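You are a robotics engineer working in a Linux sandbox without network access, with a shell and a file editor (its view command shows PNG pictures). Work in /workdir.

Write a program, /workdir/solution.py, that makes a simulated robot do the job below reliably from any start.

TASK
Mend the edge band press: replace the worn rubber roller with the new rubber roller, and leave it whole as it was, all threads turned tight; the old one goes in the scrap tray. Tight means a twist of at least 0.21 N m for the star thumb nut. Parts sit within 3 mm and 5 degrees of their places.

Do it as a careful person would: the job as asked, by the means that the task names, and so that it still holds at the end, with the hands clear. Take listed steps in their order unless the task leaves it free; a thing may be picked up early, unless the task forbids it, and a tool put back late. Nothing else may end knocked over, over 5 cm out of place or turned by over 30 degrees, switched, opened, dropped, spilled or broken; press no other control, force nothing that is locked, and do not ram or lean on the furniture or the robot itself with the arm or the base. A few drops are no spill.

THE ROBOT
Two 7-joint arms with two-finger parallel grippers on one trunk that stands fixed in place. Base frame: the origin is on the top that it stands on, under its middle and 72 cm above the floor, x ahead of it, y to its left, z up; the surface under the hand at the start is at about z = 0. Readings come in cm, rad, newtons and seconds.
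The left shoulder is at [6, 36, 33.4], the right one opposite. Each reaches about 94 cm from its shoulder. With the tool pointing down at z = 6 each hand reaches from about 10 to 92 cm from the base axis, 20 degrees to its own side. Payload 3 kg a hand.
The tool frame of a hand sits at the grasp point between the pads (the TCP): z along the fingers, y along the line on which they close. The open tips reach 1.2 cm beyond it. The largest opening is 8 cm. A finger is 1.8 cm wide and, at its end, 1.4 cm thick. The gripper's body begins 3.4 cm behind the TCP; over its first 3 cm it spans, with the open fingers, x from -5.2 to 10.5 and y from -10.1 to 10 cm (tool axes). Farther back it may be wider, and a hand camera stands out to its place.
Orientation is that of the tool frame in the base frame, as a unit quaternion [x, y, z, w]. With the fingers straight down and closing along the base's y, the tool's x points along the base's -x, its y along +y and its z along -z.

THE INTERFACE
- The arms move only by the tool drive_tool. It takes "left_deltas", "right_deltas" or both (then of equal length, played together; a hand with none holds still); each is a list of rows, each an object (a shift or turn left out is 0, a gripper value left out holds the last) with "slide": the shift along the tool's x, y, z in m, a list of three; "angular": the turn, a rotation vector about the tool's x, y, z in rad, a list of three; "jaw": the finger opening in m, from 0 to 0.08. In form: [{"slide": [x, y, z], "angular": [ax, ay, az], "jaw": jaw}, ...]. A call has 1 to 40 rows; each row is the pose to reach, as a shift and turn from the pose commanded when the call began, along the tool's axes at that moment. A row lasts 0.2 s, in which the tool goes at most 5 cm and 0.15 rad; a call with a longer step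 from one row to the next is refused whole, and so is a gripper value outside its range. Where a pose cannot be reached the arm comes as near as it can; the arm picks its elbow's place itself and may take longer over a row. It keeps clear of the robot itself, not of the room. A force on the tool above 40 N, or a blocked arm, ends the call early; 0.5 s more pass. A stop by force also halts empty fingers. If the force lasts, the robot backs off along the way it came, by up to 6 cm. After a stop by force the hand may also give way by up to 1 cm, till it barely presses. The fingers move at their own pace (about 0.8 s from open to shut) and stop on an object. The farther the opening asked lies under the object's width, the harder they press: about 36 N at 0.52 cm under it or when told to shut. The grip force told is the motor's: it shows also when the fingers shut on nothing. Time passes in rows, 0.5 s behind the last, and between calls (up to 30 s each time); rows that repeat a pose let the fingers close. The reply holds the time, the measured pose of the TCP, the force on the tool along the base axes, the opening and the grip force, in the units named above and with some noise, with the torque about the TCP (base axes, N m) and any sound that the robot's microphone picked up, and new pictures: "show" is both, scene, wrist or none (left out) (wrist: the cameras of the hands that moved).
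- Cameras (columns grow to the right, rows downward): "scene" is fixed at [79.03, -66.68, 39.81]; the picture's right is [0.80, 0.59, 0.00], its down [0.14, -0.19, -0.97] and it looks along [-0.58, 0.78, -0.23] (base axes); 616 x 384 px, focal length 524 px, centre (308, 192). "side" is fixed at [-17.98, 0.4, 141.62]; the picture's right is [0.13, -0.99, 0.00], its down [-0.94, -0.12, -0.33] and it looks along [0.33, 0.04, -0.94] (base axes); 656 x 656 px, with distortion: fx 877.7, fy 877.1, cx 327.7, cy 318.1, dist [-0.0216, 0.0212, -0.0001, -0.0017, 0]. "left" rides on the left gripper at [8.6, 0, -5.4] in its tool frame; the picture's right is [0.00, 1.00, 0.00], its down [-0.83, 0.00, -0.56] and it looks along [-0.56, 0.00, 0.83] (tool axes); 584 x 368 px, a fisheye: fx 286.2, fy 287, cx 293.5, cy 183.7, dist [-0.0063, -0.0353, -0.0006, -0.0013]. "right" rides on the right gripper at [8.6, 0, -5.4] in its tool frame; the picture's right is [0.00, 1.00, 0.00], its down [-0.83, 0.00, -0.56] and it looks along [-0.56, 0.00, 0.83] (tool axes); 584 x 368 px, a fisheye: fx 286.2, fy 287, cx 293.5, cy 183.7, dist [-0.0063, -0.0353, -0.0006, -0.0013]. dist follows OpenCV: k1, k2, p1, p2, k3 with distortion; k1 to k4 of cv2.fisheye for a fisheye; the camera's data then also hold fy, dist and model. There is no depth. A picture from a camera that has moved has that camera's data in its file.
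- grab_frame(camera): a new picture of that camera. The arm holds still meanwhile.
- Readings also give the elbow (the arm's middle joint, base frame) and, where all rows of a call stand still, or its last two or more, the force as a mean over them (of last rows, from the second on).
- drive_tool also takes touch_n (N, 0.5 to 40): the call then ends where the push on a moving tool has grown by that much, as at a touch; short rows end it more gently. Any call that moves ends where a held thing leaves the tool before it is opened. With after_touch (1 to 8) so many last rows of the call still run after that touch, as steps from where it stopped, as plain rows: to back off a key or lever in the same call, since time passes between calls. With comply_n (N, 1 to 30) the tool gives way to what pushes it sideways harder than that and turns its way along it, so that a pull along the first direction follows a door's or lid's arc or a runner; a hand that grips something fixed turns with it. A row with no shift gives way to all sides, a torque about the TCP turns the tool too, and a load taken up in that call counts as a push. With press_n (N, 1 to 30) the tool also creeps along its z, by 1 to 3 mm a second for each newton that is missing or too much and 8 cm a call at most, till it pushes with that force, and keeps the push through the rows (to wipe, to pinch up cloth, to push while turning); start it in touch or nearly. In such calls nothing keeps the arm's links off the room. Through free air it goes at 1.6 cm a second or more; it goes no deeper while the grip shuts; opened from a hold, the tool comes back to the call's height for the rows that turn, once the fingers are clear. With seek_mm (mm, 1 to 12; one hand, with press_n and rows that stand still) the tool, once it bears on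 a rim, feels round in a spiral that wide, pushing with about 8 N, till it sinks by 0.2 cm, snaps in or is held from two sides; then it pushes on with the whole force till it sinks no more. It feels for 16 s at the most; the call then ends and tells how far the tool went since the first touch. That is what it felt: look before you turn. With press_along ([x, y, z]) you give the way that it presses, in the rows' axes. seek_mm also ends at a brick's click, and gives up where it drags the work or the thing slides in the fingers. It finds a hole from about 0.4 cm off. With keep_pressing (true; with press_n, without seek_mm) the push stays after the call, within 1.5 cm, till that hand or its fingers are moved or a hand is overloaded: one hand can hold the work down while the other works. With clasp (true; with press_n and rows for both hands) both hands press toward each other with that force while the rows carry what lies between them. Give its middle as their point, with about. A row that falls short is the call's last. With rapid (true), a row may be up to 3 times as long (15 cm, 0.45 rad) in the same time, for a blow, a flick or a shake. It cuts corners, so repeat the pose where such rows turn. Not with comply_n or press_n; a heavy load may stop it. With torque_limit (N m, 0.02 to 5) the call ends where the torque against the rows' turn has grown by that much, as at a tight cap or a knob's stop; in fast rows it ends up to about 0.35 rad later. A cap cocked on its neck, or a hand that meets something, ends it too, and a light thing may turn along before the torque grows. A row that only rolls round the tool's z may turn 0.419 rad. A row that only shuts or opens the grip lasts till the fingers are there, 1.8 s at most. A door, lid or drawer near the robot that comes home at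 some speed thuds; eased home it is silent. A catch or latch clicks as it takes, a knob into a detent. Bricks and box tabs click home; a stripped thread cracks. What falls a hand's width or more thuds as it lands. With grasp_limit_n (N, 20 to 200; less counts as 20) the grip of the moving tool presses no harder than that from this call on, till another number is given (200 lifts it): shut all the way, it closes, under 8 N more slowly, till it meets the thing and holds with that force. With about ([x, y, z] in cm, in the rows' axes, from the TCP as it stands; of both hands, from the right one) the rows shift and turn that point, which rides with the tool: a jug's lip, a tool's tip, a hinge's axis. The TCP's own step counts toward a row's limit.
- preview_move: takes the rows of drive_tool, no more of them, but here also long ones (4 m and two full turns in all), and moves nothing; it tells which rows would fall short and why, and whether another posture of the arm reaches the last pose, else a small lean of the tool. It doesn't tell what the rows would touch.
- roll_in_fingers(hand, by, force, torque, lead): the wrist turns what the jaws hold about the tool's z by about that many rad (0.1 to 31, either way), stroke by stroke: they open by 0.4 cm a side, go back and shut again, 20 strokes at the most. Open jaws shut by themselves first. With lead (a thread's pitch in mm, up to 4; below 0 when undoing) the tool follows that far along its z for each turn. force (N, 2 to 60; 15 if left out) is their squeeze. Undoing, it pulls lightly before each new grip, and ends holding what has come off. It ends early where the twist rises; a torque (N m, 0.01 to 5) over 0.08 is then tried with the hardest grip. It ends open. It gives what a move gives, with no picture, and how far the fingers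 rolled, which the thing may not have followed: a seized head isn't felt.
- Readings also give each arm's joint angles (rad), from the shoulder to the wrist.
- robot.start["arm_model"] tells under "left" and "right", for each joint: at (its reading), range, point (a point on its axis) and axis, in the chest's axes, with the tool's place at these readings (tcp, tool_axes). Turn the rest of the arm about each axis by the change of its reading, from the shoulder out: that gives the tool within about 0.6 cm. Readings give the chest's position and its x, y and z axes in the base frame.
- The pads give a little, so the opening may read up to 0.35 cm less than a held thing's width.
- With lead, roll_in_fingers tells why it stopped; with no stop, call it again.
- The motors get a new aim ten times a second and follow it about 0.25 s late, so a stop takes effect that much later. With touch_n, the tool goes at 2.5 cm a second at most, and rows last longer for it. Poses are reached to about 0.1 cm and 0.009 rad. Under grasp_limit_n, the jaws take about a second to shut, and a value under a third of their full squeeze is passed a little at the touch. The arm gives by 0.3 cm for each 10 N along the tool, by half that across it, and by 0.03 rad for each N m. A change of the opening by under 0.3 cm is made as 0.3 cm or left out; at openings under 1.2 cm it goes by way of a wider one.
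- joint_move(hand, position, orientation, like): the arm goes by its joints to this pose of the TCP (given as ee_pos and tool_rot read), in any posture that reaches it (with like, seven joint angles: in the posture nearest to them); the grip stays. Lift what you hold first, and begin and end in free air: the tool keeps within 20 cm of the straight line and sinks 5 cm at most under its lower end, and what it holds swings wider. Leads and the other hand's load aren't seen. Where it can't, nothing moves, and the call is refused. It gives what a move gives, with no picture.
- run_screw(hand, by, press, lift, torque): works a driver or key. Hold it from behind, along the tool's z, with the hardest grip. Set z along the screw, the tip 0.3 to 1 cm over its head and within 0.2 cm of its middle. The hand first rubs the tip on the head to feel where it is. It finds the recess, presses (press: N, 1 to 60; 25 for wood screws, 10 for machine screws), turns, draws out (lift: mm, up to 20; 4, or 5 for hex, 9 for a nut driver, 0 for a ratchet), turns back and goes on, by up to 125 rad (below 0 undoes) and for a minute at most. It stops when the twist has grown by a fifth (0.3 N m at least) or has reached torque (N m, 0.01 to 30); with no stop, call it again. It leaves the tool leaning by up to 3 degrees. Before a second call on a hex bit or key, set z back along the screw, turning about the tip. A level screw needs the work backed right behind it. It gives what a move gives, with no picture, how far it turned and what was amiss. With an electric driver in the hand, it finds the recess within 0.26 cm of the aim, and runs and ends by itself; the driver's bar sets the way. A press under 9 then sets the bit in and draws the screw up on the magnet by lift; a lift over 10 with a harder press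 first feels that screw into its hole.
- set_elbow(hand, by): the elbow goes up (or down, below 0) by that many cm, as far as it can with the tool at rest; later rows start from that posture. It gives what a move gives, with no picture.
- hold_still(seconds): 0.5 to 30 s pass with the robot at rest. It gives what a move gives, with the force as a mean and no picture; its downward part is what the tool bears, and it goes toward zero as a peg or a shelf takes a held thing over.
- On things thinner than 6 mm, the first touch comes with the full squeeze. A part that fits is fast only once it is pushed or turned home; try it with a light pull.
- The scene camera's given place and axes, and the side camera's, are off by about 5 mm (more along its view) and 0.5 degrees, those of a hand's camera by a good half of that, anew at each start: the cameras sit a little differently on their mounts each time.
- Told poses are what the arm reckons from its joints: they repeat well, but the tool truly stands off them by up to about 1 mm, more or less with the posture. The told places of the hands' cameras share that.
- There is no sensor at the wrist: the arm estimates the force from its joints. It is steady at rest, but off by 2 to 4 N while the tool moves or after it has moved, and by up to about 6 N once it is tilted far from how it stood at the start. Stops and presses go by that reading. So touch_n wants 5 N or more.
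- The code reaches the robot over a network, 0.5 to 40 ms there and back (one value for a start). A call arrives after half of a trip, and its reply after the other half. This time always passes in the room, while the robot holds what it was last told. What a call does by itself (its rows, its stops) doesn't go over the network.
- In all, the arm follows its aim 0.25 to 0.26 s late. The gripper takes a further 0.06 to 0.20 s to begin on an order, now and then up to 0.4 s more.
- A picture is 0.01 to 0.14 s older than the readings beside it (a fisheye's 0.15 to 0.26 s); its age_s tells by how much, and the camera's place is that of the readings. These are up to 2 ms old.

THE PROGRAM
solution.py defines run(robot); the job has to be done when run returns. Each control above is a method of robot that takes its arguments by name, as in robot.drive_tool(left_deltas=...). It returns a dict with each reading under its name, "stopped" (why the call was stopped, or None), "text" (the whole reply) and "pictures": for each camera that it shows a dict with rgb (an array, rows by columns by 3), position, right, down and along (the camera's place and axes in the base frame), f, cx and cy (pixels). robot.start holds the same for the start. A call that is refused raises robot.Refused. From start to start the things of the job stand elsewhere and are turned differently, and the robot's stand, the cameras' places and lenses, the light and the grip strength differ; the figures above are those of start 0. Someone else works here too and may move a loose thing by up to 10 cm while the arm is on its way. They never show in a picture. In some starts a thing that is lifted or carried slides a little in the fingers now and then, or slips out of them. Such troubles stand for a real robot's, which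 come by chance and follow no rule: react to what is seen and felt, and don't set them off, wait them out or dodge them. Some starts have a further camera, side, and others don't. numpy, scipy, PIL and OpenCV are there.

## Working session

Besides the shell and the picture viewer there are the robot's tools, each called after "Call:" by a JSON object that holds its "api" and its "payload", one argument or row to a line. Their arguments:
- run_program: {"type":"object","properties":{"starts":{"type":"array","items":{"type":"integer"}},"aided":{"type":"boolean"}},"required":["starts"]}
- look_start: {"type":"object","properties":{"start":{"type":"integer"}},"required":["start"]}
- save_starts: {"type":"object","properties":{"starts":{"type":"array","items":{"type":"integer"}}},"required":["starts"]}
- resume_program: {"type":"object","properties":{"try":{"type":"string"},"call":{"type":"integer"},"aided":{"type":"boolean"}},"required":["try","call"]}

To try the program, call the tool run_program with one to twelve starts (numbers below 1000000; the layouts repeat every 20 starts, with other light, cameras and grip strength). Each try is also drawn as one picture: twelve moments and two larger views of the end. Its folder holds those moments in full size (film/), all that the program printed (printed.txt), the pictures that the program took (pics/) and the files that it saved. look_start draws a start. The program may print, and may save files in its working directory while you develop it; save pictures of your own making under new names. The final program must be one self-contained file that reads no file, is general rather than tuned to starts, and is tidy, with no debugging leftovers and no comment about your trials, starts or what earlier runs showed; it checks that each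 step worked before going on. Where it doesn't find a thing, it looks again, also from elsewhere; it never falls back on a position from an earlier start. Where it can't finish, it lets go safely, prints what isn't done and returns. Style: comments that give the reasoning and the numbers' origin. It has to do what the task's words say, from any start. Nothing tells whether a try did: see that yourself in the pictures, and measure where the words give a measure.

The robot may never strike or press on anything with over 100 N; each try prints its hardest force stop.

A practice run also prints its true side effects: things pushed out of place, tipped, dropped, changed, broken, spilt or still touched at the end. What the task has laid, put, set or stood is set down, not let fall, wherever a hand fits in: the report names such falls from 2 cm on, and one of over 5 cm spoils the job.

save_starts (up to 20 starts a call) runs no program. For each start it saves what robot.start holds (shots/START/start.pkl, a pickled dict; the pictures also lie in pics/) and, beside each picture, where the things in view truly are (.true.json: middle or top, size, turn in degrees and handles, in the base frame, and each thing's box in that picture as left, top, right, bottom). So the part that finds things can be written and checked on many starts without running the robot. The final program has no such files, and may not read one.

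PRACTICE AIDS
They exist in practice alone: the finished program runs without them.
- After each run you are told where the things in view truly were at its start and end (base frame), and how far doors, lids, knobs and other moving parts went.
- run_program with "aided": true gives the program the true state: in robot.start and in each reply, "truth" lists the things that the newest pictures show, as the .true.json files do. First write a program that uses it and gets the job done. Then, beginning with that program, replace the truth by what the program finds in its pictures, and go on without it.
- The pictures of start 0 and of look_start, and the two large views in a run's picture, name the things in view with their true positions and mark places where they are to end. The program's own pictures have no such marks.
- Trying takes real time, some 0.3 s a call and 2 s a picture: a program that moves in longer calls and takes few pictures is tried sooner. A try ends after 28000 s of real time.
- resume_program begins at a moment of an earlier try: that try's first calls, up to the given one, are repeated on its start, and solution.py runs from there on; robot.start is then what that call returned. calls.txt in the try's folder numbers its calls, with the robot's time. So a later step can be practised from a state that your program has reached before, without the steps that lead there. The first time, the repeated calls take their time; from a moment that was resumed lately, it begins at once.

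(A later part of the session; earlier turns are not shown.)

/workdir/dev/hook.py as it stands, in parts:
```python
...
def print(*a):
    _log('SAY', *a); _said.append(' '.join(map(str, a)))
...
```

```bash
cd /workdir && awk '$2>770 && $2<935' runs/045_start130/calls.txt | awk '{printf "%s:%s:%s ", $1,$2,substr($4,1,5)}'; echo; cat src/c_arm.py
```

```text
457:770.4:drive 458:771.5:drive 459:771.6:previ 460:776.3:drive 461:777.5:drive 462:777.6:previ 463:779.7:drive 464:782.1:joint 465:782.1:previ 466:785.5:drive 467:786.5:hold_ 468:786.5:grab_ 469:787.0:previ 470:789.1:drive 471:790.1:hold_ 472:790.1:grab_ 473:790.6:previ 474:793.5:drive 475:794.5:hold_ 476:794.6:grab_ 477:795.5:previ 478:798.5:drive 479:799.5:hold_ 480:799.5:grab_ 481:799.8:previ 482:801.4:drive 483:802.4:hold_ 484:802.4:grab_ 485:804.9:drive 486:805.0:previ 487:809.9:drive 488:811.2:drive 489:813.0:drive 490:813.9:drive 491:815.1:drive 492:816.5:drive 493:817.4:drive 494:817.6:previ 495:819.4:drive 496:820.4:hold_ 497:820.4:grab_ 498:820.9:previ 499:822.0:drive 500:823.0:hold_ 501:823.1:grab_ 502:823.5:previ 503:826.4:drive 504:827.4:hold_ 505:827.5:grab_ 506:829.8:drive 507:829.9:previ 508:831.4:drive 509:832.5:drive 510:833.2:drive 511:834.4:drive 512:836.2:drive 513:837.4:drive 514:837.5:previ 515:838.8:drive 516:839.7:drive 517:841.0:drive 518:842.8:drive 519:844.5:drive 520:845.7:drive 521:845.9:previ 522:849.2:drive 523:850.3:hold_ 524:850.3:grab_ 525:851.6:drive 526:851.7:previ 527:855.0:drive 528:856.3:drive 529:857.3:drive 530:858.4:drive 531:859.3:drive 532:860.4:drive 533:860.5:previ 534:865.2:drive 535:867.0:drive 536:874.9:drive 537:875.8:drive 538:876.9:drive 539:878.7:drive 540:879.8:drive 541:881.0:drive 542:881.0:previ 543:884.4:drive 544:885.3:joint 545:886.3:hold_ 546:886.4:grab_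 547:886.7:previ 548:889.0:drive 549:890.1:hold_ 550:890.1:grab_ 551:890.4:previ 552:893.1:drive 553:894.1:hold_ 554:894.1:grab_ 555:895.8:drive 556:895.8:previ 557:899.3:drive 558:901.0:drive 559:902.0:drive 560:902.9:drive 561:904.7:drive 562:905.9:drive 563:906.0:previ 564:912.7:drive 565:913.6:drive 566:915.4:drive 567:916.8:drive 568:919.7:drive 569:921.2:drive 570:922.1:drive 571:929.8:drive 
# -------------------------------------------------------------------- arms

class Arm:
    """One arm: its readings, its moves, and the part that it holds."""
    REACH = (30, 77)     # from the shoulder, with the fingers down near the board
    WRIST = (-3.2, 1.5)  # rad; nearer to the last joint's stops the elbow swings aside
    TOUCH = 9            # N; the force reading wanders by up to 6 N on the move

    def __init__(self, robot, side):
        self.robot, self.side, self.reading = robot, side, robot.start
        self.sign = 1 if side == 'right' else -1  # the left arm is the right one's mirror image
        self.shoulder = np.array([6.0, -36.0 * self.sign])
        self.facing = np.array([42, -18.0 * self.sign, 36])  # where it waits for a hand-over
        self.parked = False
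        self.mount, self.wood = np.zeros(6), None
        self.opening = 8.0
        self.part = None  # the part that it holds, or held last
        self.load = None  # a copy of the held part, placed in the tool frame

    def read(self, name):
        return self.reading[f'{self.side}_{name}']

    @property
    def pos(self):
        return np.array(self.read('ee_pos'), float)

    @property
    def rot(self):
        return Rotation.from_quat(self.read('tool_rot')).as_matrix()

    @property
    def wrist(self):
        return self.read('joint angles')[6]

    @property
    def droop(self):
        """How much lower than reckoned the held part may hang, if it was taken askew."""
        return 1.5 if self.load.state == 'askew' else 0.0

    def carried(self, pos=None, rot=None):
        """The held part as it is now, or as it would be with the hand at this pose."""
        pos, rot = self.pos if pos is None else pos, self.rot if rot is None else rot
        return self.load.at(pos + rot @ self.load.pos, rot @ self.load.rot)

    # -- what the arm can do

    def bearing(self, pos):
        return bearing(pos[:2] - self.shoulder)

    def wrist_at(self, pos, rot):
        """The last joint's angle (rad) at a pose: it makes up the bearing less the yaw."""
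        middle = np.degrees(np.mean(self.WRIST))
        return np.radians(middle + wrap(self.sign * (self.bearing(pos) - heading(rot)) - middle))

    def yaw_at(self, pos, wrist):
        return self.bearing(pos) - self.sign * np.degrees(wrist)

    def near(self, pos):
        return self.REACH[0] <= length(pos[:2] - self.shoulder) <= self.REACH[1]

    def reaches(self, pos, rot):
        return self.near(pos) and self.WRIST[0] < self.wrist_at(pos, rot) < self.WRIST[1] + 0.1

    def swing(self, pos, rot):
        """The change of yaw to a pose, the way round that the last joint allows."""
        # An elbow that has swung aside may have taken the hand beyond the usual range.
        now = self.wrist + np.radians(wrap(np.degrees(self.wrist_at(self.pos, self.rot) - self.wrist)))
        return self.yaw_at(pos, self.wrist_at(pos, rot)) - self.yaw_at(self.pos, now)

    def can_follow(self, poses):
        rows = self.rows(self.thinned(poses, 6, 0.4))
        rows = rows[::-(len(rows) // 40 + 1)][::-1]  # 40 at the most, with the last among them
        return 'short' not in self.robot.preview_move(**{f'{self.side}_deltas': rows})['text']

    # -- moves

    def call(self, control, **arguments):
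        """Give an order.  Returns why it was stopped, or an empty text."""
        try:
            self.reading = getattr(self.robot, control)(**arguments)
        except self.robot.Refused as reason:
            raise Mishap(f'the {self.side} arm refused an order ({reason})') from reason
        return self.reading['stopped'] or ''

    def drive(self, rows, **options):
        stop = self.call('drive_tool', **{f'{self.side}_deltas': rows}, **options)
        if self.load and ('left the tool' in stop or not self.grips()):
            part, self.load = self.carried(), None
            raise Slip(self, part)
        return stop

    def grips(self):
        """Empty fingers close to the opening asked; a part keeps them 0.45 or more above it."""
        return self.read('finger_gap') > self.opening + 0.25

    def thinned(self, poses, step, angle):
        """Poses along a path from here, no farther apart than step (cm) and angle (rad)."""
        path = [(self.pos, self.rot), *poses]
        turns = [spin_between(a[1], b[1]) for a, b in zip(path, path[1:])]
        efforts = [max(length(b[0] - a[0]) / step, length(t) / angle, 1e-6)
                   for a, b, t in zip(path, path[1:], turns)]
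        ends = np.cumsum(efforts)
        result = []
        for at in np.linspace(0, ends[-1], int(ends[-1]) + 2)[1:]:
            k = min(np.searchsorted(ends, at), len(ends) - 1)
            share = 1 - (ends[k] - at) / efforts[k]
            (start, rot), (end, _) = path[k], path[k + 1]
            result.append((start + share * (end - start), rot @ spin(share * turns[k])))
        return result

    def rows(self, poses):
        """Rows count from the measured pose, so each call also makes up the last one's miss."""
        rows, last = [], np.zeros(3)
        for pos, rot in poses:
            vector = spin_between(self.rot, rot)
            # Beyond half a turn, go on the same way round.
            beyond = vector * (1 - 2 * np.pi / max(length(vector), 1e-9))
            last = min(vector, beyond, key=lambda option: length(option - last))
            rows.append({'slide': ((pos - self.pos) @ self.rot / 100).tolist(),
                         'angular': last.tolist()})
        return rows

    def follow(self, poses, step):
        """Go along a path through free air; a row lasts 0.2 s and may turn 0.15 rad."""
        poses = self.thinned(poses, step, 0.13)
        poses.append(poses[-1])
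        for first in range(0, len(poses), 40):
            if self.drive(self.rows(poses[first:first + 40])):
                raise Mishap(f'the {self.side} hand was stopped on its way')
        pos, rot = poses[-1]
        if length(pos - self.pos) > 0.8 or length(spin_between(self.rot, rot)) > 0.08:
            raise Mishap(f'the {self.side} hand fell short of its aim')

    def feel(self, pos, rot=None, step=0.3, force=TOUCH):
        """Go straight to a pose, slowly; True if a touch ended the move."""
        poses = self.thinned([(pos, self.rot if rot is None else rot)], step, 0.05)
        return any(self.drive(self.rows(poses[first:first + 40]), touch_n=force)
                   for first in range(0, len(poses), 40))

    def feel_twice(self, pos, rot, step=0.3):
        """The force reading now and then feigns a touch; True only if a second go ends in one too."""
        return self.feel(pos, rot, step) and self.feel(pos, rot, min(step, 0.3))

    def feel_to(self, z, expected=None, step=0.3, force=TOUCH):
        """Go straight up or down to height z; True if something is in the way.

        A touch that is not at the expected height counts only if the hand stops there again.
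        """
        aim, rot, last = np.r_[self.pos[:2], z], self.rot, np.inf
        while self.feel(aim, rot, step, force):
            height = self.pos[2]
            if abs(height - last) < 0.15 or (expected is not None and abs(height - expected) < 0.2):
                return True
            last, step = height, min(step, 0.2)
        return False

    def land(self, z):
        """Sink till something bears, which should be at height z; the last of it at half speed."""
        return self.feel_to(z + 0.35) or self.feel_to(z - 0.45, z, 0.15)

    def rock_down(self, pos, rot):
        """Sink 3 mm from a pose while sweeping 2 mm to all sides of it.

        That brings each hole of a long part over its peg before the part tilts much:
        with one end caught it turns in the fingers under 2 N, which is too little to feel.
        """
        corners = [(0, 0), (0, 1), (0, -1), (0.6, -1), (0.6, 1), (-0.6, 1), (-0.6, -1),
                   (0, -1), (0, 1), (0, -0.6), (0, 0)]
        depths = np.linspace(0, 0.3, len(corners))
        path = [(pos + rot @ (0.2 * x, 0.2 * y, depth), rot) for (x, y), depth in zip(corners, depths)]
        self.drive(self.rows(self.thinned(path, 0.08, 0.05)[:40]))

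    def seek(self):
        """Let the arm's own spiral search find the peg that the held part rests on."""
        self.drive([{}] * 2, press_n=self.TOUCH, seek_mm=4)

    def set_jaws(self, opening):
        self.opening = min(opening, 8.0)
        self.drive([{'jaw': self.opening / 100}] * 2)

    def let_go(self, opening):
        self.load = None
        self.set_jaws(opening)

    def take_posture(self, pos, rot, joints=None):
        """Go to a pose by the joints; unless told otherwise, with the elbow straight up."""
        # On the way the hand may swing 20 cm aside and sink by 5, and the press is 15 high.
        if self.pos[2] < 24:
            raise Mishap(f'the {self.side} hand is too low for a move by the joints')
        if joints is None:
            joints = list(self.read('joint angles'))
            joints[::2] = self.sign * np.radians(self.bearing(pos)), 0, 0, self.wrist_at(pos, rot)
        self.call('joint_move', hand=self.side, position=pos.tolist(),
                  orientation=Rotation.from_matrix(rot).as_quat().tolist(), like=list(joints))

    def twist(self):
        """How far (rad) the arm is from having its elbow straight up.

        Turning nuts swings the elbow aside bit by bit, and a tilt may flip the wrist.
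        """
        joints = self.read('joint angles')
        aside = joints[0] - self.sign * np.radians(self.bearing(self.pos))
        return max(abs(aside), abs(joints[4]) / 2)

    def unwind(self):
        """Near the other arm the joints may find no way; it is then left for later."""
        if self.twist() > 0.35:
            with contextlib.suppress(Mishap):
                self.take_posture(self.pos, self.rot)

    def rise(self, terrain):
        """Go where there is room to unwind: straight up, unless the other shoulder is over it."""
        above, rot = np.r_[self.pos[:2], max(self.pos[2], 38)], down(heading(self.rot))
        if not any(self.travel(pos, rot, terrain) for pos in (above, np.array([36.0, 0, 38]))):
            # A joint is at its stop, so the hand cannot keep its pose; it feels its way up.
            self.feel(above, step=0.5)
            self.take_posture(above, rot)
        self.unwind()

    def high_pose(self, yaw):
        return np.r_[self.shoulder, 54] + 50 * turn('z', yaw)[:, 0], down(yaw)

    def park(self, terrain):
        """Make room for the other arm, straight ahead: there are shelves to the right.

        The shoulder is wide along its second axis, so the joints (worked out from the
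        arm's model) turn its narrow side to the board.
        """
        if not self.parked:
            self.rise(terrain)
            self.travel(*self.high_pose(0), terrain)
            self.take_posture(*self.high_pose(0), (0.7, -0.21, -0.61, 1.72, -0.12, 1.59, 0.1))
            self.parked = True

    def unpark(self):
        if self.parked:
            self.take_posture(*self.high_pose(45 * self.sign))
            self.parked = False

    def face_other(self, terrain):
        """Hold the hand level, pointing at the other arm, high enough to clear the press.

        On the way there by rows the elbow would sink to the bench, so the last of it goes by
        the joints, which are worked out from the arm's model.
        """
        if not self.parked and not self.travel(self.facing, down(90 * self.sign), terrain):
            raise Mishap(f'the {self.side} hand finds no way to the other')
        self.take_posture(self.facing, down(90 * self.sign, -90), (0, -0.3, 0, 2.7, 1.6, 1.6, -2.4))
        self.parked = False

    def face_down(self):
        if self.rot[2, 2] > -0.5:
            self.follow([(np.r_[self.pos[0], self.facing[1], self.pos[2]], self.rot)], 2.0)
            self.take_posture(self.facing, down(90 * self.sign))

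    def look(self):
        # The picture is up to 0.26 s older than the pose told with it.
        self.call('hold_still', seconds=0.5)
        picture = self.robot.grab_frame(camera=self.side)['pictures'][self.side]
        return View(picture, self.mount)

    def route(self, pos, rot, terrain, via):
        """A path to a pose, or to the lowest free place over it.

        Seen from above it is straight, or leads through via, where the hand then turns.
        A load goes no higher than it must, so that it comes to no harm should it slip out.
        """
        cloud = hand_cloud(self.load.width if self.load else self.opening)
        margin, gap = (1.2, SLIDE + 0.7 + self.droop) if self.load else (1.8, 1.5)
        if self.load:
            cloud = np.vstack([cloud, self.load.cloud()])
        swing = self.swing(pos, rot)
        lean = spin_between(self.rot, turn('z', -swing) @ rot)
        # Each corner is a place and the share of the turn that is done there.
        corners = [np.r_[self.pos, 0], np.r_[pos, 1]]
        if via is not None:
            corners[1:1] = np.r_[via, 0], np.r_[via, 1]
        steps = (0.8, 0.8, 0.8, 1 / max(abs(swing) / 5, length(lean) / 0.08, 1))
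        points = np.vstack([np.linspace(a, b, int(length((b - a) / steps)) + 2)
                            for a, b in zip(corners, corners[1:])])
        places = points[:, :3]
        rots = [turn('z', swing * share) @ self.rot @ spin(lean * share) for share in points[:, 3]]
        need = np.array([place[2] + gap - terrain.clearance(place + cloud @ turned.T, margin)
                         for place, turned in zip(places, rots)])
        end = np.r_[pos[:2], max(pos[2], need[-1])]
        need = np.max([need, np.r_[need[1:], need[-1]], np.r_[need[0], need[:-1]]], axis=0)
        kept = [0, -1] if self.load else slice(None)
        need[kept] = np.maximum(need, places[:, 2])[kept]
        # Rise once and sink once, rather than dip between two things.
        places[:, 2] = np.minimum(np.maximum.accumulate(need), np.maximum.accumulate(need[::-1])[::-1])
        return [*zip(places, rots), (end, rot)]

    def travel(self, pos, rot, terrain):
        """Go to a pose, or as near over it as is free.  False if the arm finds no way."""
        clear_of_robot = np.array([36, np.clip(pos[1], -12, 12), max(pos[2], self.pos[2])])
        for via in (None, self.pos, pos, clear_of_robot):
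            path = self.route(pos, rot, terrain, via)
            if max(place[2] for place, _ in path) < CEILING and self.can_follow([*path, (pos, rot)]):
                self.follow(path, 1.5 if self.load else 3.0)
                return True
        return False

    def stroke(self, angle, regrip=None, **options):
        """Turn a nut by angle (rad, clockwise).

        regrip is (opening, advance): first loosen the fingers so far, follow the nut along
        its thread by so much, and turn back to the far end of the wrist's range.
        """
        def roll(start, end, advance):
            count = int(abs(end - start) / 0.41) + 1  # a pure roll may be 0.419 rad a row
            return [{'angular': [0, 0, start + (end - start) * k / count],
                     'slide': [0, 0, advance / 100]} for k in range(1, count + 1)]

        rows, back, advance = [], 0.0, 0.0
        if regrip:
            loose, advance = regrip
            back = self.sign * (self.stroke_start(angle) - self.wrist)
            rows = [{'jaw': loose / 100}, *roll(0, 0, advance), *roll(0, back, advance)]
            rows += [rows[-1], dict(rows[-1], jaw=self.opening / 100)]
        return self.drive(rows + roll(back, back + angle, advance), **options)

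    def stroke_start(self, angle):
        return self.WRIST[0] if angle * self.sign > 0 else self.WRIST[1]
```

```bash
cd /workdir && cat src/d_workplace.py; cat dev/build.sh; ls dev
```

```text
# ------------------------------------------------------ finding the things

class Workplace:
    """The arms, the things on the board, and the ways of finding out where these are."""

    def __init__(self, robot):
        self.right, self.left = Arm(robot, 'right'), Arm(robot, 'left')
        self.press = None       # the frame of the press, once it is found
        self.first_look = None  # the press and a view of it, to measure shifts against

        # The long parts are laid by in front of the press, far enough apart for the
        # fingers; the small ones to the right of them, out of their way.
        aside = (10, -18)
        holes = [circle(0.5, 0, y, 0.4) for y in (-STUD, -5, 0, 5, STUD)]
        self.nuts = [Nut('star nut', (3.2, 2.1), ('red',), (0, y, 13.55), aside, 1.7)
                     for y in (-STUD, STUD)]
        self.guard = Part('finger guard', (5.2, 23.6, 0.5), ('yellow',), (0, 0, 12.25),
                          (20, 0), 1.05, guard_stripes(), (1.8,))
        self.spacers = [Sleeve('spacer sleeve', (2.0, 1.8), ('black',), (0, y, 11.1), aside, 1.4)
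                        for y in (-STUD, STUD)]
        self.yoke = Part('yoke', (2.8, 22.8, 0.8), ('steel', 'black'), (0, 0, 9.8),
                         (13, 0), 1.3, holes, (4.4, 2.6, 1.1))
        self.collar = Part('brass collar', (2.8, 1.2), ('yellow',), (0, 0, 8.8), aside, 1.35)
        self.worn = Part('worn roller', (4.4, 4.0), ('brown', 'black'), (0, 0, 6.2), aside, 3.4)
        self.new = Part('new roller', (4.4, 4.0), ('orange',), (0, 0, 6.2), aside, 3.4)
        self.tray = Tray('scrap tray', (10, 12, 3.5), ('blue',))
        self.stack = [*self.nuts, self.guard, *self.spacers, self.yoke, self.collar, self.worn]
        self.things = [*self.stack, self.new, self.tray]

    # -- what is known

    def seat_of(self, part):
        return part.at(self.press.world(part.seat), self.press.rot)

    def set_press(self, press):
        self.press = press
        for part in self.things:
            if part.state == 'seated':
                part.put(self.seat_of(part), 'seated')

    def solids(self, *without):
        if self.press is None:
            return list(ROBOT)
        fixtures = [solid.at(self.press.world(solid.pos), self.press.rot @ solid.rot)
                    for solid in press_fixtures()]
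        things = [part for part in self.things if part not in without and part.state != 'unknown']
        if self.tray in without:
            # What lies in the tray goes with it.
            things = [part for part in things if not self.tray.contains(part)]
        return [*ROBOT, *fixtures, *things]

    def terrain(self, *without):
        return Terrain([piece for solid in self.solids(*without) for piece in solid.pieces()])

    # -- getting a view

    def other(self, arm):
        return self.left if arm is self.right else self.right

    def use(self, arm):
        """Make way for an arm: the two never work over the board at the same time."""
        if not self.other(arm).parked:
            self.other(arm).park(self.terrain())
        arm.unpark()
        return arm

    def arm_for(self, pos):
        """The right arm if it can work there, since only its camera is calibrated."""
        return self.left if self.left.near(pos) and not self.right.near(pos) else self.right

    def view_from(self, arm, pos, rot):
        """A picture with the hand at this pose, or None if it cannot get there."""
        terrain = self.terrain()
        if self.use(arm).twist() > 0.8 or not arm.travel(pos, rot, terrain):
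            arm.rise(terrain)
            if not arm.travel(pos, rot, terrain):
                return None
        if pos[2] > 30:
            arm.unwind()
        view = arm.look()
        view.yaw = heading(rot)
        # The wood's colour is the median over the board (before that is found, over the
        # bench in front of the robot, most of which the board covers).
        x, y = np.meshgrid(np.arange(-6, 25), np.arange(-35, 36))
        points = np.c_[x.ravel(), y.ravel(), np.full(x.size, BOARD)]
        if self.press is None:
            points += (24, 5, 0)
        else:
            points = self.press.world(points)
            points = points[terrain.height(points, 1.8) < BOARD + 0.1]
        pixels = view.project(points)
        pixels = pixels[view.inside(pixels)]
        if len(pixels) > 100 or arm.wood is None:
            arm.wood = np.median(sample(view.tint, pixels), axis=0)
        view.wood = arm.wood
        return view

    def overviews(self):
        """Views from high up with the camera nearly straight down, each from a new place."""
        for x, y in ((9, -10), (2, 0), (21, -3), (8, -24), (9, 12)):
            pos = np.array([24.0 + x, 8 + y, 36]) if self.press is None else self.press.world([x, y, 36])
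            view = self.right.near(pos) and self.view_from(self.right, pos, down(0, 25))
            if view:
                yield view

    def close_view(self, part, unlike=None):
        """A near view of the place where the part is thought to be.

        It comes from a side where nothing hides the part, for a long part broadside, and
        if unlike is a yaw, from well away from that.
        """
        arm, others, everything = self.use(self.arm_for(part.pos)), self.terrain(part), self.terrain()
        rim = part.at(part.pos + 0.3 * UP).corners()
        options = []
        for yaw in np.arange(0, 360, 15) + heading(part.rot) * (not part.round):
            rot = down(yaw)
            # 27 degrees off the vertical puts the part a little above the picture's middle.
            sight = turn('z', yaw) @ turn('y', -27) @ -UP
            for farther in (0, 4, 8, 13):
                eye = part.pos - (16 + 0.4 * part.half.max() + farther) * sight
                pos = eye - rot @ CAMERA
                hand = pos + hand_cloud(arm.opening) @ rot.T
                if arm.reaches(pos, rot) and everything.clearance(hand, 1.8) > 1.5:
                    lines = rim + np.linspace(0.03, 1, 50)[:, None, None] * (eye - rim)
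                    hidden = (lines[..., 2] < others.height(lines)).any(0).mean()
                    cost = 8 * hidden + farther / 6 + abs(arm.swing(pos, rot)) / 180
                    if unlike is not None:
                        apart = abs(wrap(yaw - unlike))
                        cost += 6 * (apart < 70) + max(part.APART - apart, 0) / 45
                    elif not part.round:
                        cost += 4 * abs(np.sin(np.radians(yaw - heading(part.rot))))
                    options.append((cost, pos, rot))
                    break
        options.sort(key=lambda option: option[0])
        return next(filter(None, (self.view_from(arm, pos, rot) for _, pos, rot in options)), None)

    # -- reading a view

    def look_alikes(self, part, view):
        """The mask of the pixels in which other things may show the part's colours."""
        mask = np.zeros(view.rgb.shape[:2], np.uint8)
        # Higher things are drawn later, since they hide lower ones.
        for solid in sorted(self.solids(part), key=lambda solid: solid.pos[2]):
            if solid.colours:
                alike = bool(set(solid.colours) & set(part.colours))
                mask[view.cover([solid.shown().outline(view.eye)])] = alike
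            if solid in (self.guard, self.yoke) and 'black' in part.colours:
                # Steel looks black only on its shaded sides; of these tops only the marks do.
                top = solid.world(solid.half * [(-1, -1, 1), (1, -1, 1), (1, 1, 1), (-1, 1, 1)])
                mask[view.cover([along_ring(top, 0.4)])] = False
                mask[view.cover([solid.world(mark) for mark in solid.marks])] = True
        return cv2.dilate(mask, np.ones((7, 7))) > 0

    def search_area(self, part, view):
        """For each pixel, how far ahead of the press it lies, and whether it is left out."""
        pixels = view.pixels()
        ground = view.on_plane(pixels, BOARD)
        if self.press is None:
            x = ground[..., 0] - 25
            beyond = np.hypot(x, ground[..., 1] / 2) > 24
        else:
            # Bench and paper are as grey as steel.  Other parts may roll off the board, or
            # into the groove between its front edge and the leaflets.
            x, y, _ = np.moveaxis(self.press.local(ground), -1, 0)
            back, front, side = (-8, 26, 42) if 'steel' in part.colours else (-20, 30, 48)
            beyond = (x < back) | (x > front) | (np.abs(y) > side)
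        return x, beyond | ~view.inside(pixels)

    def blobs(self, part, view):
        """The patches of the part's colours that no other thing accounts for, of a fitting size."""
        ahead, unseen = self.search_area(part, view)
        blind = unseen | self.look_alikes(part, view) | view.coloured(part.HIDDEN_BY)
        mask = (view.coloured(part.colours) & ~unseen).astype(np.uint8)
        mask = cv2.morphologyEx(mask, cv2.MORPH_OPEN, np.ones((3, 3)))
        if 'black' in part.colours:
            # The groove shows as a black line up to 0.7 wide, which would join the part.  Only
            # what is 1 cm wide stays there, once the gaps that highlights leave are filled.
            radius = 0.5 * view.picture['f'] / view.eye[2]
            bold = cv2.morphologyEx(cv2.morphologyEx(mask, cv2.MORPH_CLOSE, disc(radius / 2)),
                                    cv2.MORPH_OPEN, disc(radius))
            mask = np.where(ahead > GROOVE - 1.5, bold, mask)
        count, labels = cv2.connectedComponents(mask)
        labels[blind] = 0
        found = []
        for label in np.nonzero(np.bincount(labels.ravel(), minlength=count)[1:] > 40)[0] + 1:
            blob = Blob(view, labels == label, blind)
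            drawn = view.cover([rough_pose(part, blob, BOARD + part.half[2]).shown().outline(view.eye)])
            printed = ahead[labels == label].min() > GROOVE  # the leaflets show the parts too
            if 0.2 < len(blob.points) / max(drawn.sum(), 1) < 3.5 and not printed:
                found.append(blob)
        return found

    def nearest_blob(self, part, view):
        if view is None:
            return None
        expected = view.project(part.pos)
        return min(self.blobs(part, view), key=lambda blob: length(blob.middle - expected), default=None)

    def resting_poses(self, part, blob, terrain, upright=False):
        """The part fitted to a blob in each way that it may rest on what lies behind that."""
        ray = blob.view.eye + np.outer(np.arange(5, 90, 0.1), blob.view.rays(blob.middle))
        # The line of sight may just miss what the part is perched on, or graze a peg.
        grounds = [terrain.height(ray, margin) for margin in (-0.6, 0.6)]
        poses = []
        for rot, height in part.rests(heading(rough_pose(part, blob, BOARD).rot)):
            if rot[2, 2] > 0.9 or not upright:
                for support in {ground[np.argmax(ray[:, 2] - height <= ground)] for ground in grounds}:
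                    pose = part.at(rough_pose(part, blob, support + height).pos, rot)
                    poses.append(fit_outline(pose, [blob], 3))
        return poses

    def best_pose(self, part, blobs, terrain):
        """The pose that best explains two blobs seen from different sides, and its overlap."""
        def overlap(pose):
            return np.mean([blob.overlap(pose) for blob in blobs])

        # The left camera is not calibrated, so its two views may disagree by a cm or more.
        agree = 0.5 if self.arm_for(part.pos) is self.right else 1.6
        options = []
        for pose in self.resting_poses(part, blobs[0], terrain):
            other = fit_outline(pose, blobs[1:], 2)
            off = length(other.pos - pose.pos) / agree
            if off < 1:
                # A part mostly rests flat, so that wins over a free fit that is no better.
                score = (blobs[0].overlap(pose) + blobs[1].overlap(other)) / 2 + 0.07 * (1 - off ** 2)
                options.append((score, pose.at((pose.pos + other.pos) / 2), 'level'))
        if part.seat is not None:
            middle, seat = crossing(blobs)[0], self.seat_of(part)
            starts = [rough_pose(part, blobs[0], middle[2]).at(middle), seat]
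            if part.round:
                # On its peg it can only stand straight; a loose nut sits on top of the thread.
                for pose in (seat, seat.at(seat.pos + ENGAGED * (part in self.nuts) * UP)):
                    options.append((overlap(pose) + 0.15, pose, 'level'))
                if part not in self.nuts and self.press.local(middle)[0] > GROOVE - 1:
                    # A cylinder that has rolled into the groove can only lie along it.
                    pose = part.at(np.r_[middle[:2], BOARD + part.half[0]], self.press.rot @ turn('x', 90))
                    pose = fit_outline(pose, blobs, 2)
                    options.append((overlap(pose) + 0.15, pose, 'askew'))
                starts += [part.at(middle, turn('z', yaw) @ turn('y', lean))
                           for yaw in range(0, 360, 60) for lean in (50, 90)]
            for start in starts:
                pose = fit_outline(start, blobs, 6)
                options += [(overlap(either), either, 'askew') for either in (pose, pose.flipped())]
        return max(options, key=lambda option: option[0], default=(0, part, 'askew'))

    def examine(self, part):
        """Look closely where the part is thought to be.  True if it is there; its pose is then set."""
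        terrain = self.terrain(part)
        blob = self.nearest_blob(part, self.close_view(part))
        if blob is None:
            return False
        pose = max(self.resting_poses(part, blob, terrain, upright=True), key=blob.overlap)
        state = 'level'
        # One view will do for a part that stands as the hand left it, or as it was last seen.
        # The farther it is from there, the better it has to fit.
        if part.state != 'level' or blob.overlap(pose) < 0.62 + 0.25 * length(pose.pos - part.pos):
            if length(blob.middle - blob.view.project(part.pos)) > 45:
                part.put(pose, 'askew')
                blob = self.nearest_blob(part, self.close_view(part))
            other = blob and self.close_view(part, unlike=blob.view.yaw)
            pairs = [[blob, second] for second in self.blobs(part, other)] if other else []
            if not pairs:
                return False
            score, pose, state = self.best_pose(part, min(pairs, key=lambda p: crossing(p)[1]), terrain)
            if score < 0.6:
                return False
        # Of two like ends the higher counts as the top.  If the part lies, it is the end that
        # did before, or else the one away from the press, as after toppling off the board.
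        top = 10 * UP + (2 * part.rot[:, 2] + (pose.pos - self.press.pos) / 50) * (1, 1, 0)
        if part.EITHER_WAY_UP and pose.rot[:, 2] @ top < 0:
            pose = pose.flipped()
        # The stripes cover a fifth of the guard's top; its underside is plain.
        part.overturned = part is self.guard and blob.dark_share() < 0.1
        if pose.lean() > 12 or part.overturned:
            state = 'askew'
        if state == 'level' and part.marks:
            pose = fit_marks(pose, blob.view)
        if part.seat is not None and pose.lean() < 8 and not part.overturned:
            off = pose.pos - self.seat_of(part).pos
            if length(off[:2]) < 0.6 and abs(off[2]) < 1.0:
                pose, state = self.seat_of(part), 'seated'
        part.put(pose, state)
        part.seen_from = blob.view.yaw
        return True

    def glimpses(self, part, view):
        """Likely poses of a part in an overview, the best fitting first."""
        terrain = self.terrain(part)
        options = [(blob.overlap(pose), pose) for blob in self.blobs(part, view)
                   for pose in [max(self.resting_poses(part, blob, terrain, True), key=blob.overlap)]]
        return [pose for score, pose in sorted(options, key=lambda option: -option[0]) if score > 0.3]

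    def feel_yoke(self):
        """Find the yoke if it is on its pegs, where it looks like the steel round it.

        Seen end on, it then hides the coloured roller and base along its middle.  The shut
        fingers feel how high its ends are, and so press it home if it only hangs.
        """
        arm, seat = self.right, self.seat_of(self.yoke)
        if self.view_of_press(90).shows(Solid((1.6, 16, 0.1), seat.pos, seat.rot, seat.colours)) < 0.9:
            return False
        arm.set_jaws(0)
        self.yoke.put(seat.at(seat.pos + 4.4 * UP), 'askew')  # the highest that it can be
        heights = {}
        for y in (-7.4, 7.4, -7.4):  # midway between a pin and a stud
            pos = seat.world([0, y, seat.half[2] + FINGERTIP])
            if not arm.travel(pos, seat.rot @ down(90), self.terrain()):
                raise Mishap('the right hand cannot get at the yoke')
            arm.land(pos[2])
            heights[y] = arm.pos[2] - pos[2]
            arm.follow([(pos + 6 * UP, arm.rot)], 1.5)
        if max(heights.values()) < 0.25:
            self.yoke.put(seat, 'seated')
        else:
            tilt = turn('x', np.degrees(np.arctan2(heights[7.4] - heights[-7.4], 14.8)))
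            self.yoke.put(seat.at(seat.pos + np.mean([*heights.values()]) * UP, seat.rot @ tilt), 'askew')
        return True

    def locate(self, part):
        """Find a loose thing: first where it should be, then all over the board."""
        if part is self.yoke and length(self.press.local(part.pos)[:2]) < 4 and self.feel_yoke():
            return
        if part.state != 'unknown' and self.examine(part):
            return
        part.state = 'unknown'
        for view in self.overviews():
            for pose in self.glimpses(part, view)[:3]:
                part.put(pose, 'askew')
                if self.examine(part):
                    return
                part.state = 'unknown'
        raise Stuck(f'the {part.name} is not to be found')

    def take_stock(self, also=()):
        """Check in an overview that the loose things, and also these, are where they should be."""
        view = next(self.overviews(), None)
        if view is None:
            raise Mishap('the right hand finds no way to a view of the board')
        for part in self.things:
            if (part.state in ('level', 'askew') or part in also) and view.shows(part) < 0.4:
                last_seen = copy.copy(part)
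                try:
                    self.locate(part)
                except Stuck:
                    # Another part may lie on it; it is looked for again when it is needed.
                    part.put(last_seen, 'askew')

    # -- the press

    def find_press(self):
        """Find the press by its yellow guard, and calibrate the right camera on the stripes."""
        for overview in self.overviews():
            # Seen against the board, the raised guard looks larger than it is.
            poses = [(blob, fit_outline(rough_pose(self.guard, blob, self.guard.seat[2]), [blob], 3))
                     for blob in self.blobs(self.guard, overview)]
            poses = [pose for blob, pose in poses if blob.overlap(pose) > 0.7]
            if not poses:
                continue
            guard = poses[0]
            for part in self.stack:
                part.state = 'seated'
            self.set_press(Solid((0, 0), np.r_[guard.pos[:2], 0], guard.rot))
            # Turns of the hand show the mount's shift, moves along the guard its twist,
            # and different heights its lean.
            views = [self.view_from(self.right, self.press.world(pos), self.press.rot @ down(yaw))
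                     for pos, yaw in (((3, -7, 25), 0), ((1, 5, 19), 0), ((0, 0, 18.5), 90),
                                      ((0, 5, 19), 180), ((-1, -6, 21), 180))]
            views = list(filter(None, views))
            if len(views) < 4:
                continue
            mount, guard, miss = calibrate(guard, views)
            if miss < 0.6:
                self.right.mount = mount
                overview.correct(mount)
                self.set_press(Solid((0, 0), np.r_[guard.pos[:2], 0], guard.rot))
                self.first_look = (self.press, self.view_of_press())
                return overview
        raise Stuck('the press is not to be found')

    def view_of_press(self, yaw=0):
        view = self.view_from(self.right, self.press.world([0, 0, 19]), self.press.rot @ down(yaw))
        if view is None:
            raise Mishap('the right hand finds no way to a view of the press')
        return view

    def check_press(self):
        """The press is not fixed to the board, and the work on it may have shifted it."""
        self.set_press(follow_press(self.press, self.view_of_press(), *self.first_look))

    def survey(self):
        """Find the press, the tray and the new roller."""
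        overview = self.find_press()
        for part in (self.tray, self.new):
            poses = self.glimpses(part, overview)
            if poses:
                part.put(poses[0], 'askew')
        for part in (self.tray, self.new):
            if part.state == 'unknown':
                self.locate(part)


#!/bin/sh
# build.sh [dev [extra.py]]
cd /workdir; cat src/*.py > solution.py
[ "$1" = dev ] && cat dev/hook.py $2 >> solution.py
python -c "import runpy,os; os.chdir('/tmp'); runpy.run_path('/workdir/solution.py')" && wc -l solution.py
base0.py
base1.py
build.sh
col.py
drags.py
ed.py
ends.py
exp_drop.py
exp_flip.py
exp_guard.py
exp_nut.py
exp_peg.py
exp_resume.py
exp_rock.py
exp_seek.py
exp_tight.py
final_030.py
final_045.py
fk.py
hook.py
hv.py
idx.pkl
inh.py
lg.sh
mc.py
mont.py
nut2.py
nutv.py
pk.py
rex.py
rex2.py
rp.py
sp.py
src_ctx7
st.sh
st2.sh
t_cal.py
t_cal2.py
t_geo.py
tr.py
v0.py
```

```bash
cd /workdir && cat dev/mont.py | head -30; cat dev/hook.py; ls runs/045_start130/film; ls runs/045_start130/pics/*_right.png | sed 's/.*\///' | tr '\n' ' '; grep -n grab runs/045_start130/calls.txt | awk -F: '{printf "%s ", $1}'
```

```text
import sys,glob
from PIL import Image, ImageDraw
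def mont(files,out,cols=3,scale=1.0,crop=None):
    ims=[Image.open(f).convert('RGB') for f in files]
    if crop: ims=[i.crop(crop) for i in ims]
    ims=[i.resize((int(i.size[0]*scale),int(i.size[1]*scale)),Image.LANCZOS) for i in ims]
    w=max(i.size[0] for i in ims);h=max(i.size[1] for i in ims)
    W=Image.new('RGB',(w*min(cols,len(ims)),h*((len(ims)+cols-1)//cols)))
    for k,(i,f) in enumerate(zip(ims,files)):
        ImageDraw.Draw(i).text((3,3),'/'.join(f.split('/')[-3::2]),fill=(0,255,0))
        W.paste(i,((k%cols)*w,(k//cols)*h))
    W.save(out)
if __name__=='__main__':
    import argparse
    a=argparse.ArgumentParser(); a.add_argument('f',nargs='+'); a.add_argument('-c',type=int,default=3); a.add_argument('-s',type=float,default=1); a.add_argument('-k',default=None); a.add_argument('-o',default='/workdir/pics/t.png')
    a=a.parse_args(); mont(a.f,a.o,a.c,a.s,tuple(map(int,a.k.split(','))) if a.k else None)


# ===================== development hook (not part of the final program)
import pickle as _pk, time as _time, traceback as _tb, builtins as _bi
_LOG = open('log.txt', 'w')
def _log(*a): _bi.print(*a, file=_LOG, flush=True)
_said = []
def print(*a):
    _log('SAY', *a); _said.append(' '.join(map(str, a)))
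_NAMES = {'star nut': 'star thumb nut', 'yoke': 'roller yoke', 'worn roller': 'worn rubber roller', 'new roller': 'new rubber roller'}
class _Proxy:
    def __init__(s, r): s.r, s.start, s.Refused, s.n, s.truth, s.t = r, r.start, r.Refused, 0, None, 0
    def __getattr__(s, name):
        def f(**k):
            s.n += 1
            try: r = getattr(s.r, name)(**k)
            except s.r.Refused as e:
                _log(s.n, name, 'REFUSED', e); raise
            s.text = r['text']
            h = k.get('hand') or ('left' if 'left_deltas' in k else 'right')
            if name == 'grab_frame':
                s.truth = r.get('truth'); _log(s.n, 'pic', k['camera'])
            elif name == 'hold_still': pass
            elif name == 'preview_move':
                if 'short' in r['text']: _log(s.n, 'preview', r['text'].split('(', 1)[1][:110])
            else:
                s.t = r['time']; R = Rotation.from_quat(r[h + '_tool_rot']).as_matrix()
                rows = k.get(h + '_deltas', [])
                _log(s.n, 't%.0f' % s.t, name[:5], h[0], len(rows), 'T' if 'touch_n' in k else '', r[h + '_ee_pos'], 'yaw %.2f z(%.3f %.3f)' % (heading(R), R[0, 2], R[1, 2]),
                     'F', r[h + '_force'], 'gap', r[h + '_finger_gap'], 'q', r[h + '_joint angles'][::6], 'el', [round(x) for x in r[h + '_elbow']], (r['stopped'] or '')[-150:-45].split('hand): ')[-1][:60] if name == 'drive_tool' else (r['stopped'], r.get('fingers rolled')), r.get('heard') or '')
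            return r
        return f
def _true(px, part, near=None):
    c = [t for t in px.truth or [] if t['name'] == _NAMES.get(part.name, part.name) and 'centre' in t]
    return min(c, key=lambda t: length(np.array(t['centre']) - (part.pos if near is None else near)), default=None)
def _wrap(cls, name, after):
    old = getattr(cls, name)
    def new(self, *a, **k):
        r = old(self, *a, **k); after(self, r, *a); return r
    setattr(cls, name, new)
_run = run
def run(robot):
    px = _Proxy(robot); J = []
    def keep(job, view, arm, *a):
        if view is None: return _log('NOVIEW', np.round(a[0], 1), round(heading(a[1])))
        _pk.dump((px.n, arm.side, view.picture, arm.mount, view.wood, None if job.press is None else (job.press.pos, job.press.rot),
                  [(p.pos, p.rot, p.state) for p in job.things], px.truth), open('v%04d.pkl' % px.n, 'wb'))
    _wrap(Workplace, 'view_from', keep)
    def ex(job, r, part):
        t = _true(px, part)
        _log('EXAM', part.name, r, part.state, np.round(part.pos, 2), 'lean %.0f yaw %.2f' % (part.lean(), heading(part.rot)), t and ('TRUE', t['centre'], t['tilt'], t['yaw'], 'err', np.round(part.pos - t['centre'], 2)))
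    _wrap(Workplace, 'examine', ex)
    _wrap(Workplace, 'set_press', lambda job, r, p: _log('PRESS', np.round(p.pos[:2], 3), round(heading(p.rot), 3), np.round(job.right.mount[:3], 2), np.round(np.degrees(job.right.mount[3:]), 2)))
    _wrap(Workplace, 'best_pose', lambda job, r, *a: _log('BEST', round(r[0], 2), r[2]))
    old = Job.persist; oldr = Job.recover
    def recover(job, m):
        if 'short' in str(m) or 'stopped' in str(m): _log('TEXT', px.text[:900].replace('\n', ' | '))
        return oldr(job, m)
    Job.recover = recover
    def persist(job, step, *a):
        _log('STEP', px.n, 't%.0f' % px.t, step.__name__, *[p.name for p in a]); J[:] = [job]
        return old(job, step, *a)
    Job.persist = persist
    def inhand(job, tag):
        for arm in (job.right, job.left):
            if arm.load and 'truth' in robot.start:
                px.grab_frame(camera=arm.side); c = arm.carried(); t = _true(px, arm.part, c.pos)
                if t: _log('INHAND', tag, arm.part.name, np.round((np.array(t['centre']) - c.pos) @ arm.rot, 2), 'tilt', t['tilt'])
    _wrap(Job, 'lower_onto_pegs', lambda job, r, pos, *a: _log('LOWER', job.right.part.name, r, np.round(job.right.pos - pos, 2)))
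    _wrap(Workplace, 'feel_yoke', lambda job, r: _log('FEELYOKE', r, job.yoke.state, np.round(job.yoke.pos, 2), round(job.yoke.lean())))
    def before(name):
        old = getattr(Job, name)
        def new(job, *a, **k):
            if name == 'release': inhand(job, name)
            return old(job, *a, **k)
        setattr(Job, name, new)
    before('release')
    _wrap(Job, 'drag_out', lambda job, r, p: _log('DRAGGED', p.name, np.round(p.pos, 1), r))
    _wrap(Job, 'hand_over', lambda job, r, a: _log('HANDED', r.side))
    _wrap(Arm, 'seek', lambda arm, r: _log('SEEK', arm.pos))
    job_inhand[:] = [inhand]
    if '_extra' in globals(): _extra(px, J)
    try: _run(px)
    except Exception:
        _log(_tb.format_exc()); _bi.print(_tb.format_exc()[-700:])
    _bi.print(len(_said), 'messages; last:', _said[-1][:150] if _said else '')
job_inhand = []
00_0s.png
01_39s.png
02_78s.png
03_120s.png
04_186s.png
05_272s.png
06_424s.png
07_593s.png
08_780s.png
09_913s.png
10_1074s.png
11_1239s.png
000_right.png 011_right.png 016_right.png 021_right.png 025_right.png 030_right.png 034_right.png 039_right.png 044_right.png 048_right.png 053_right.png 096_right.png 136_right.png 157_right.png 178_right.png 198_right.png 219_right.png 240_right.png 301_right.png 342_right.png 346_right.png 350_right.png 369_right.png 373_right.png 377_right.png 398_right.png 402_right.png 406_right.png 433_right.png 437_right.png 441_right.png 462_right.png 466_right.png 470_right.png 490_right.png 494_right.png 498_right.png 517_right.png 521_right.png 525_right.png 529_right.png 533_right.png 546_right.png 551_right.png 555_right.png 574_right.png 597_right.png 601_right.png 605_right.png 639_right.png 643_right.png 647_right.png 679_right.png 704_right.png 708_right.png 712_right.png 717_right.png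 10 14 18 22 26 30 34 38 42 46 76 108 127 146 165 184 204 215 219 251 261 286 290 300 304 308 326 330 334 354 358 362 387 391 395 415 419 423 442 446 450 468 472 476 480 484 497 501 505 524 546 550 554 585 589 593 623 634 638 648 652 656 660 
```

```bash
cd /workdir && P=runs/045_start130/pics; python dev/mont.py $P/517_right.png $P/521_right.png $P/525_right.png $P/529_right.png $P/533_right.png $P/546_right.png $P/551_right.png $P/555_right.png $P/574_right.png $P/597_right.png $P/601_right.png $P/605_right.png -c 3 -s 0.8 -o /tmp/t.png
```

```text
(no output)
```

View /tmp/t.png

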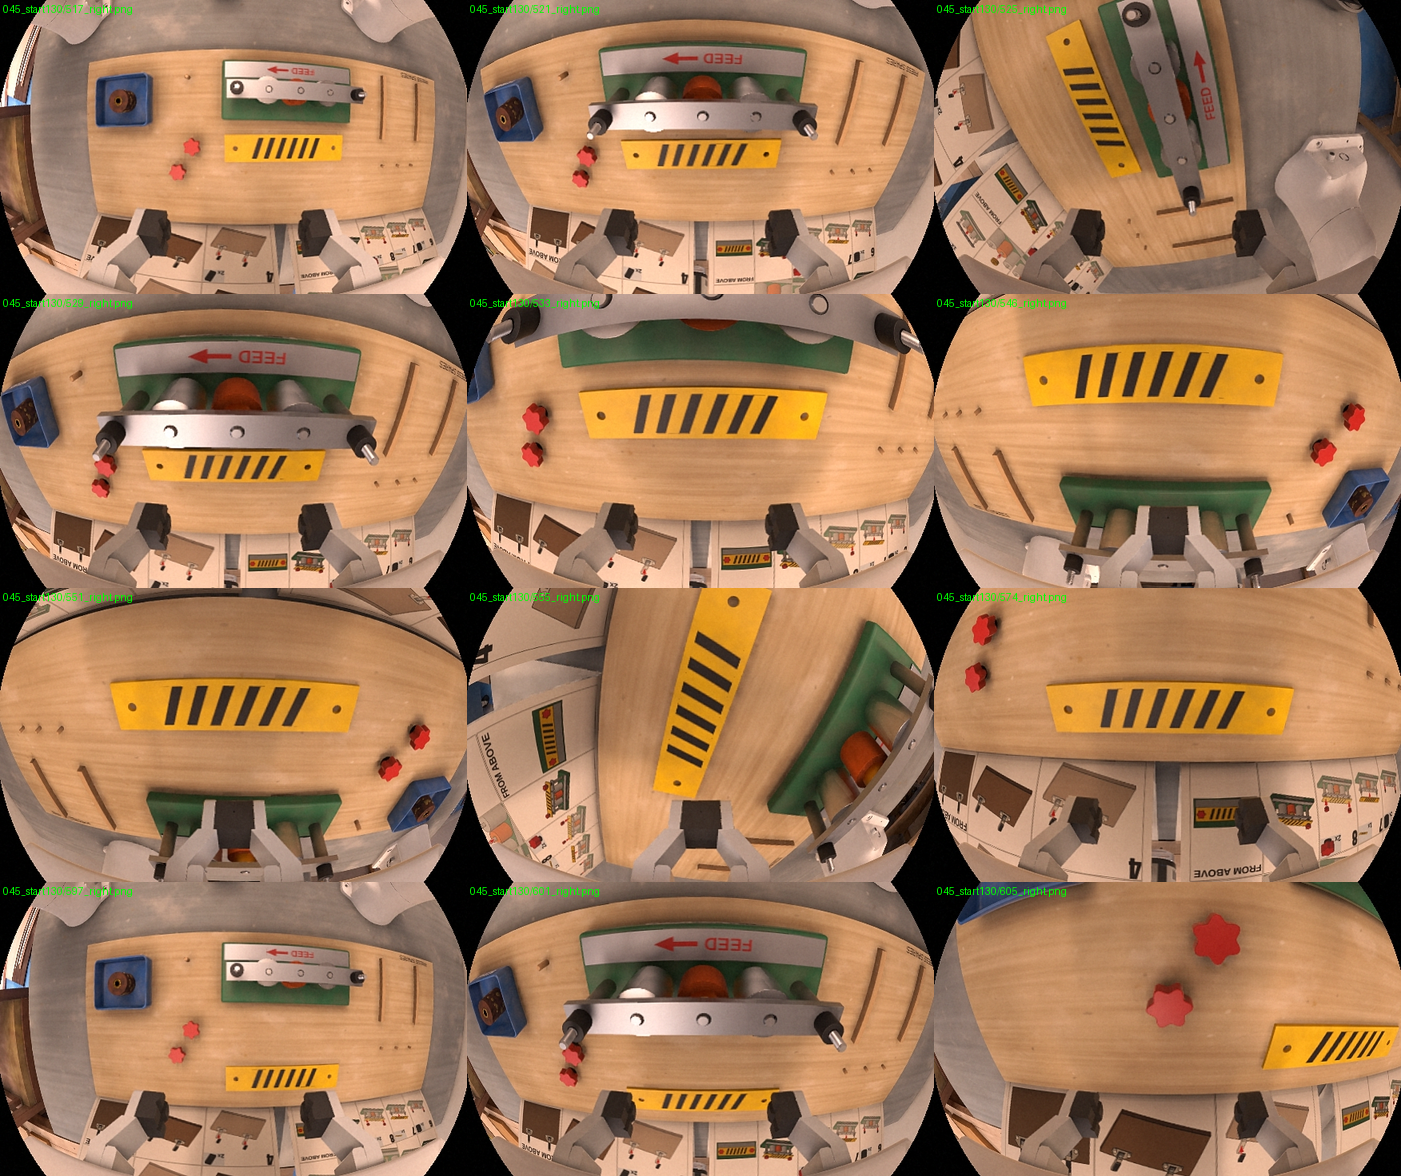

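```bash
cd /workdir && cat > solution.py <<'EOF'
def run(robot):
    print(robot.start['text'][:1200])
    r = robot.drive_tool(right_deltas=[{'jaw': 0.044}] * 2, show='wrist')
    print(r['text'][:1500])
    r = robot.drive_tool(right_deltas=[{'slide': [0, 0, -0.003 * k]} for k in range(1, 5)], touch_n=9, show='wrist')
    print(r['text'][:1500])
EOF
```

```text
(no output)
```

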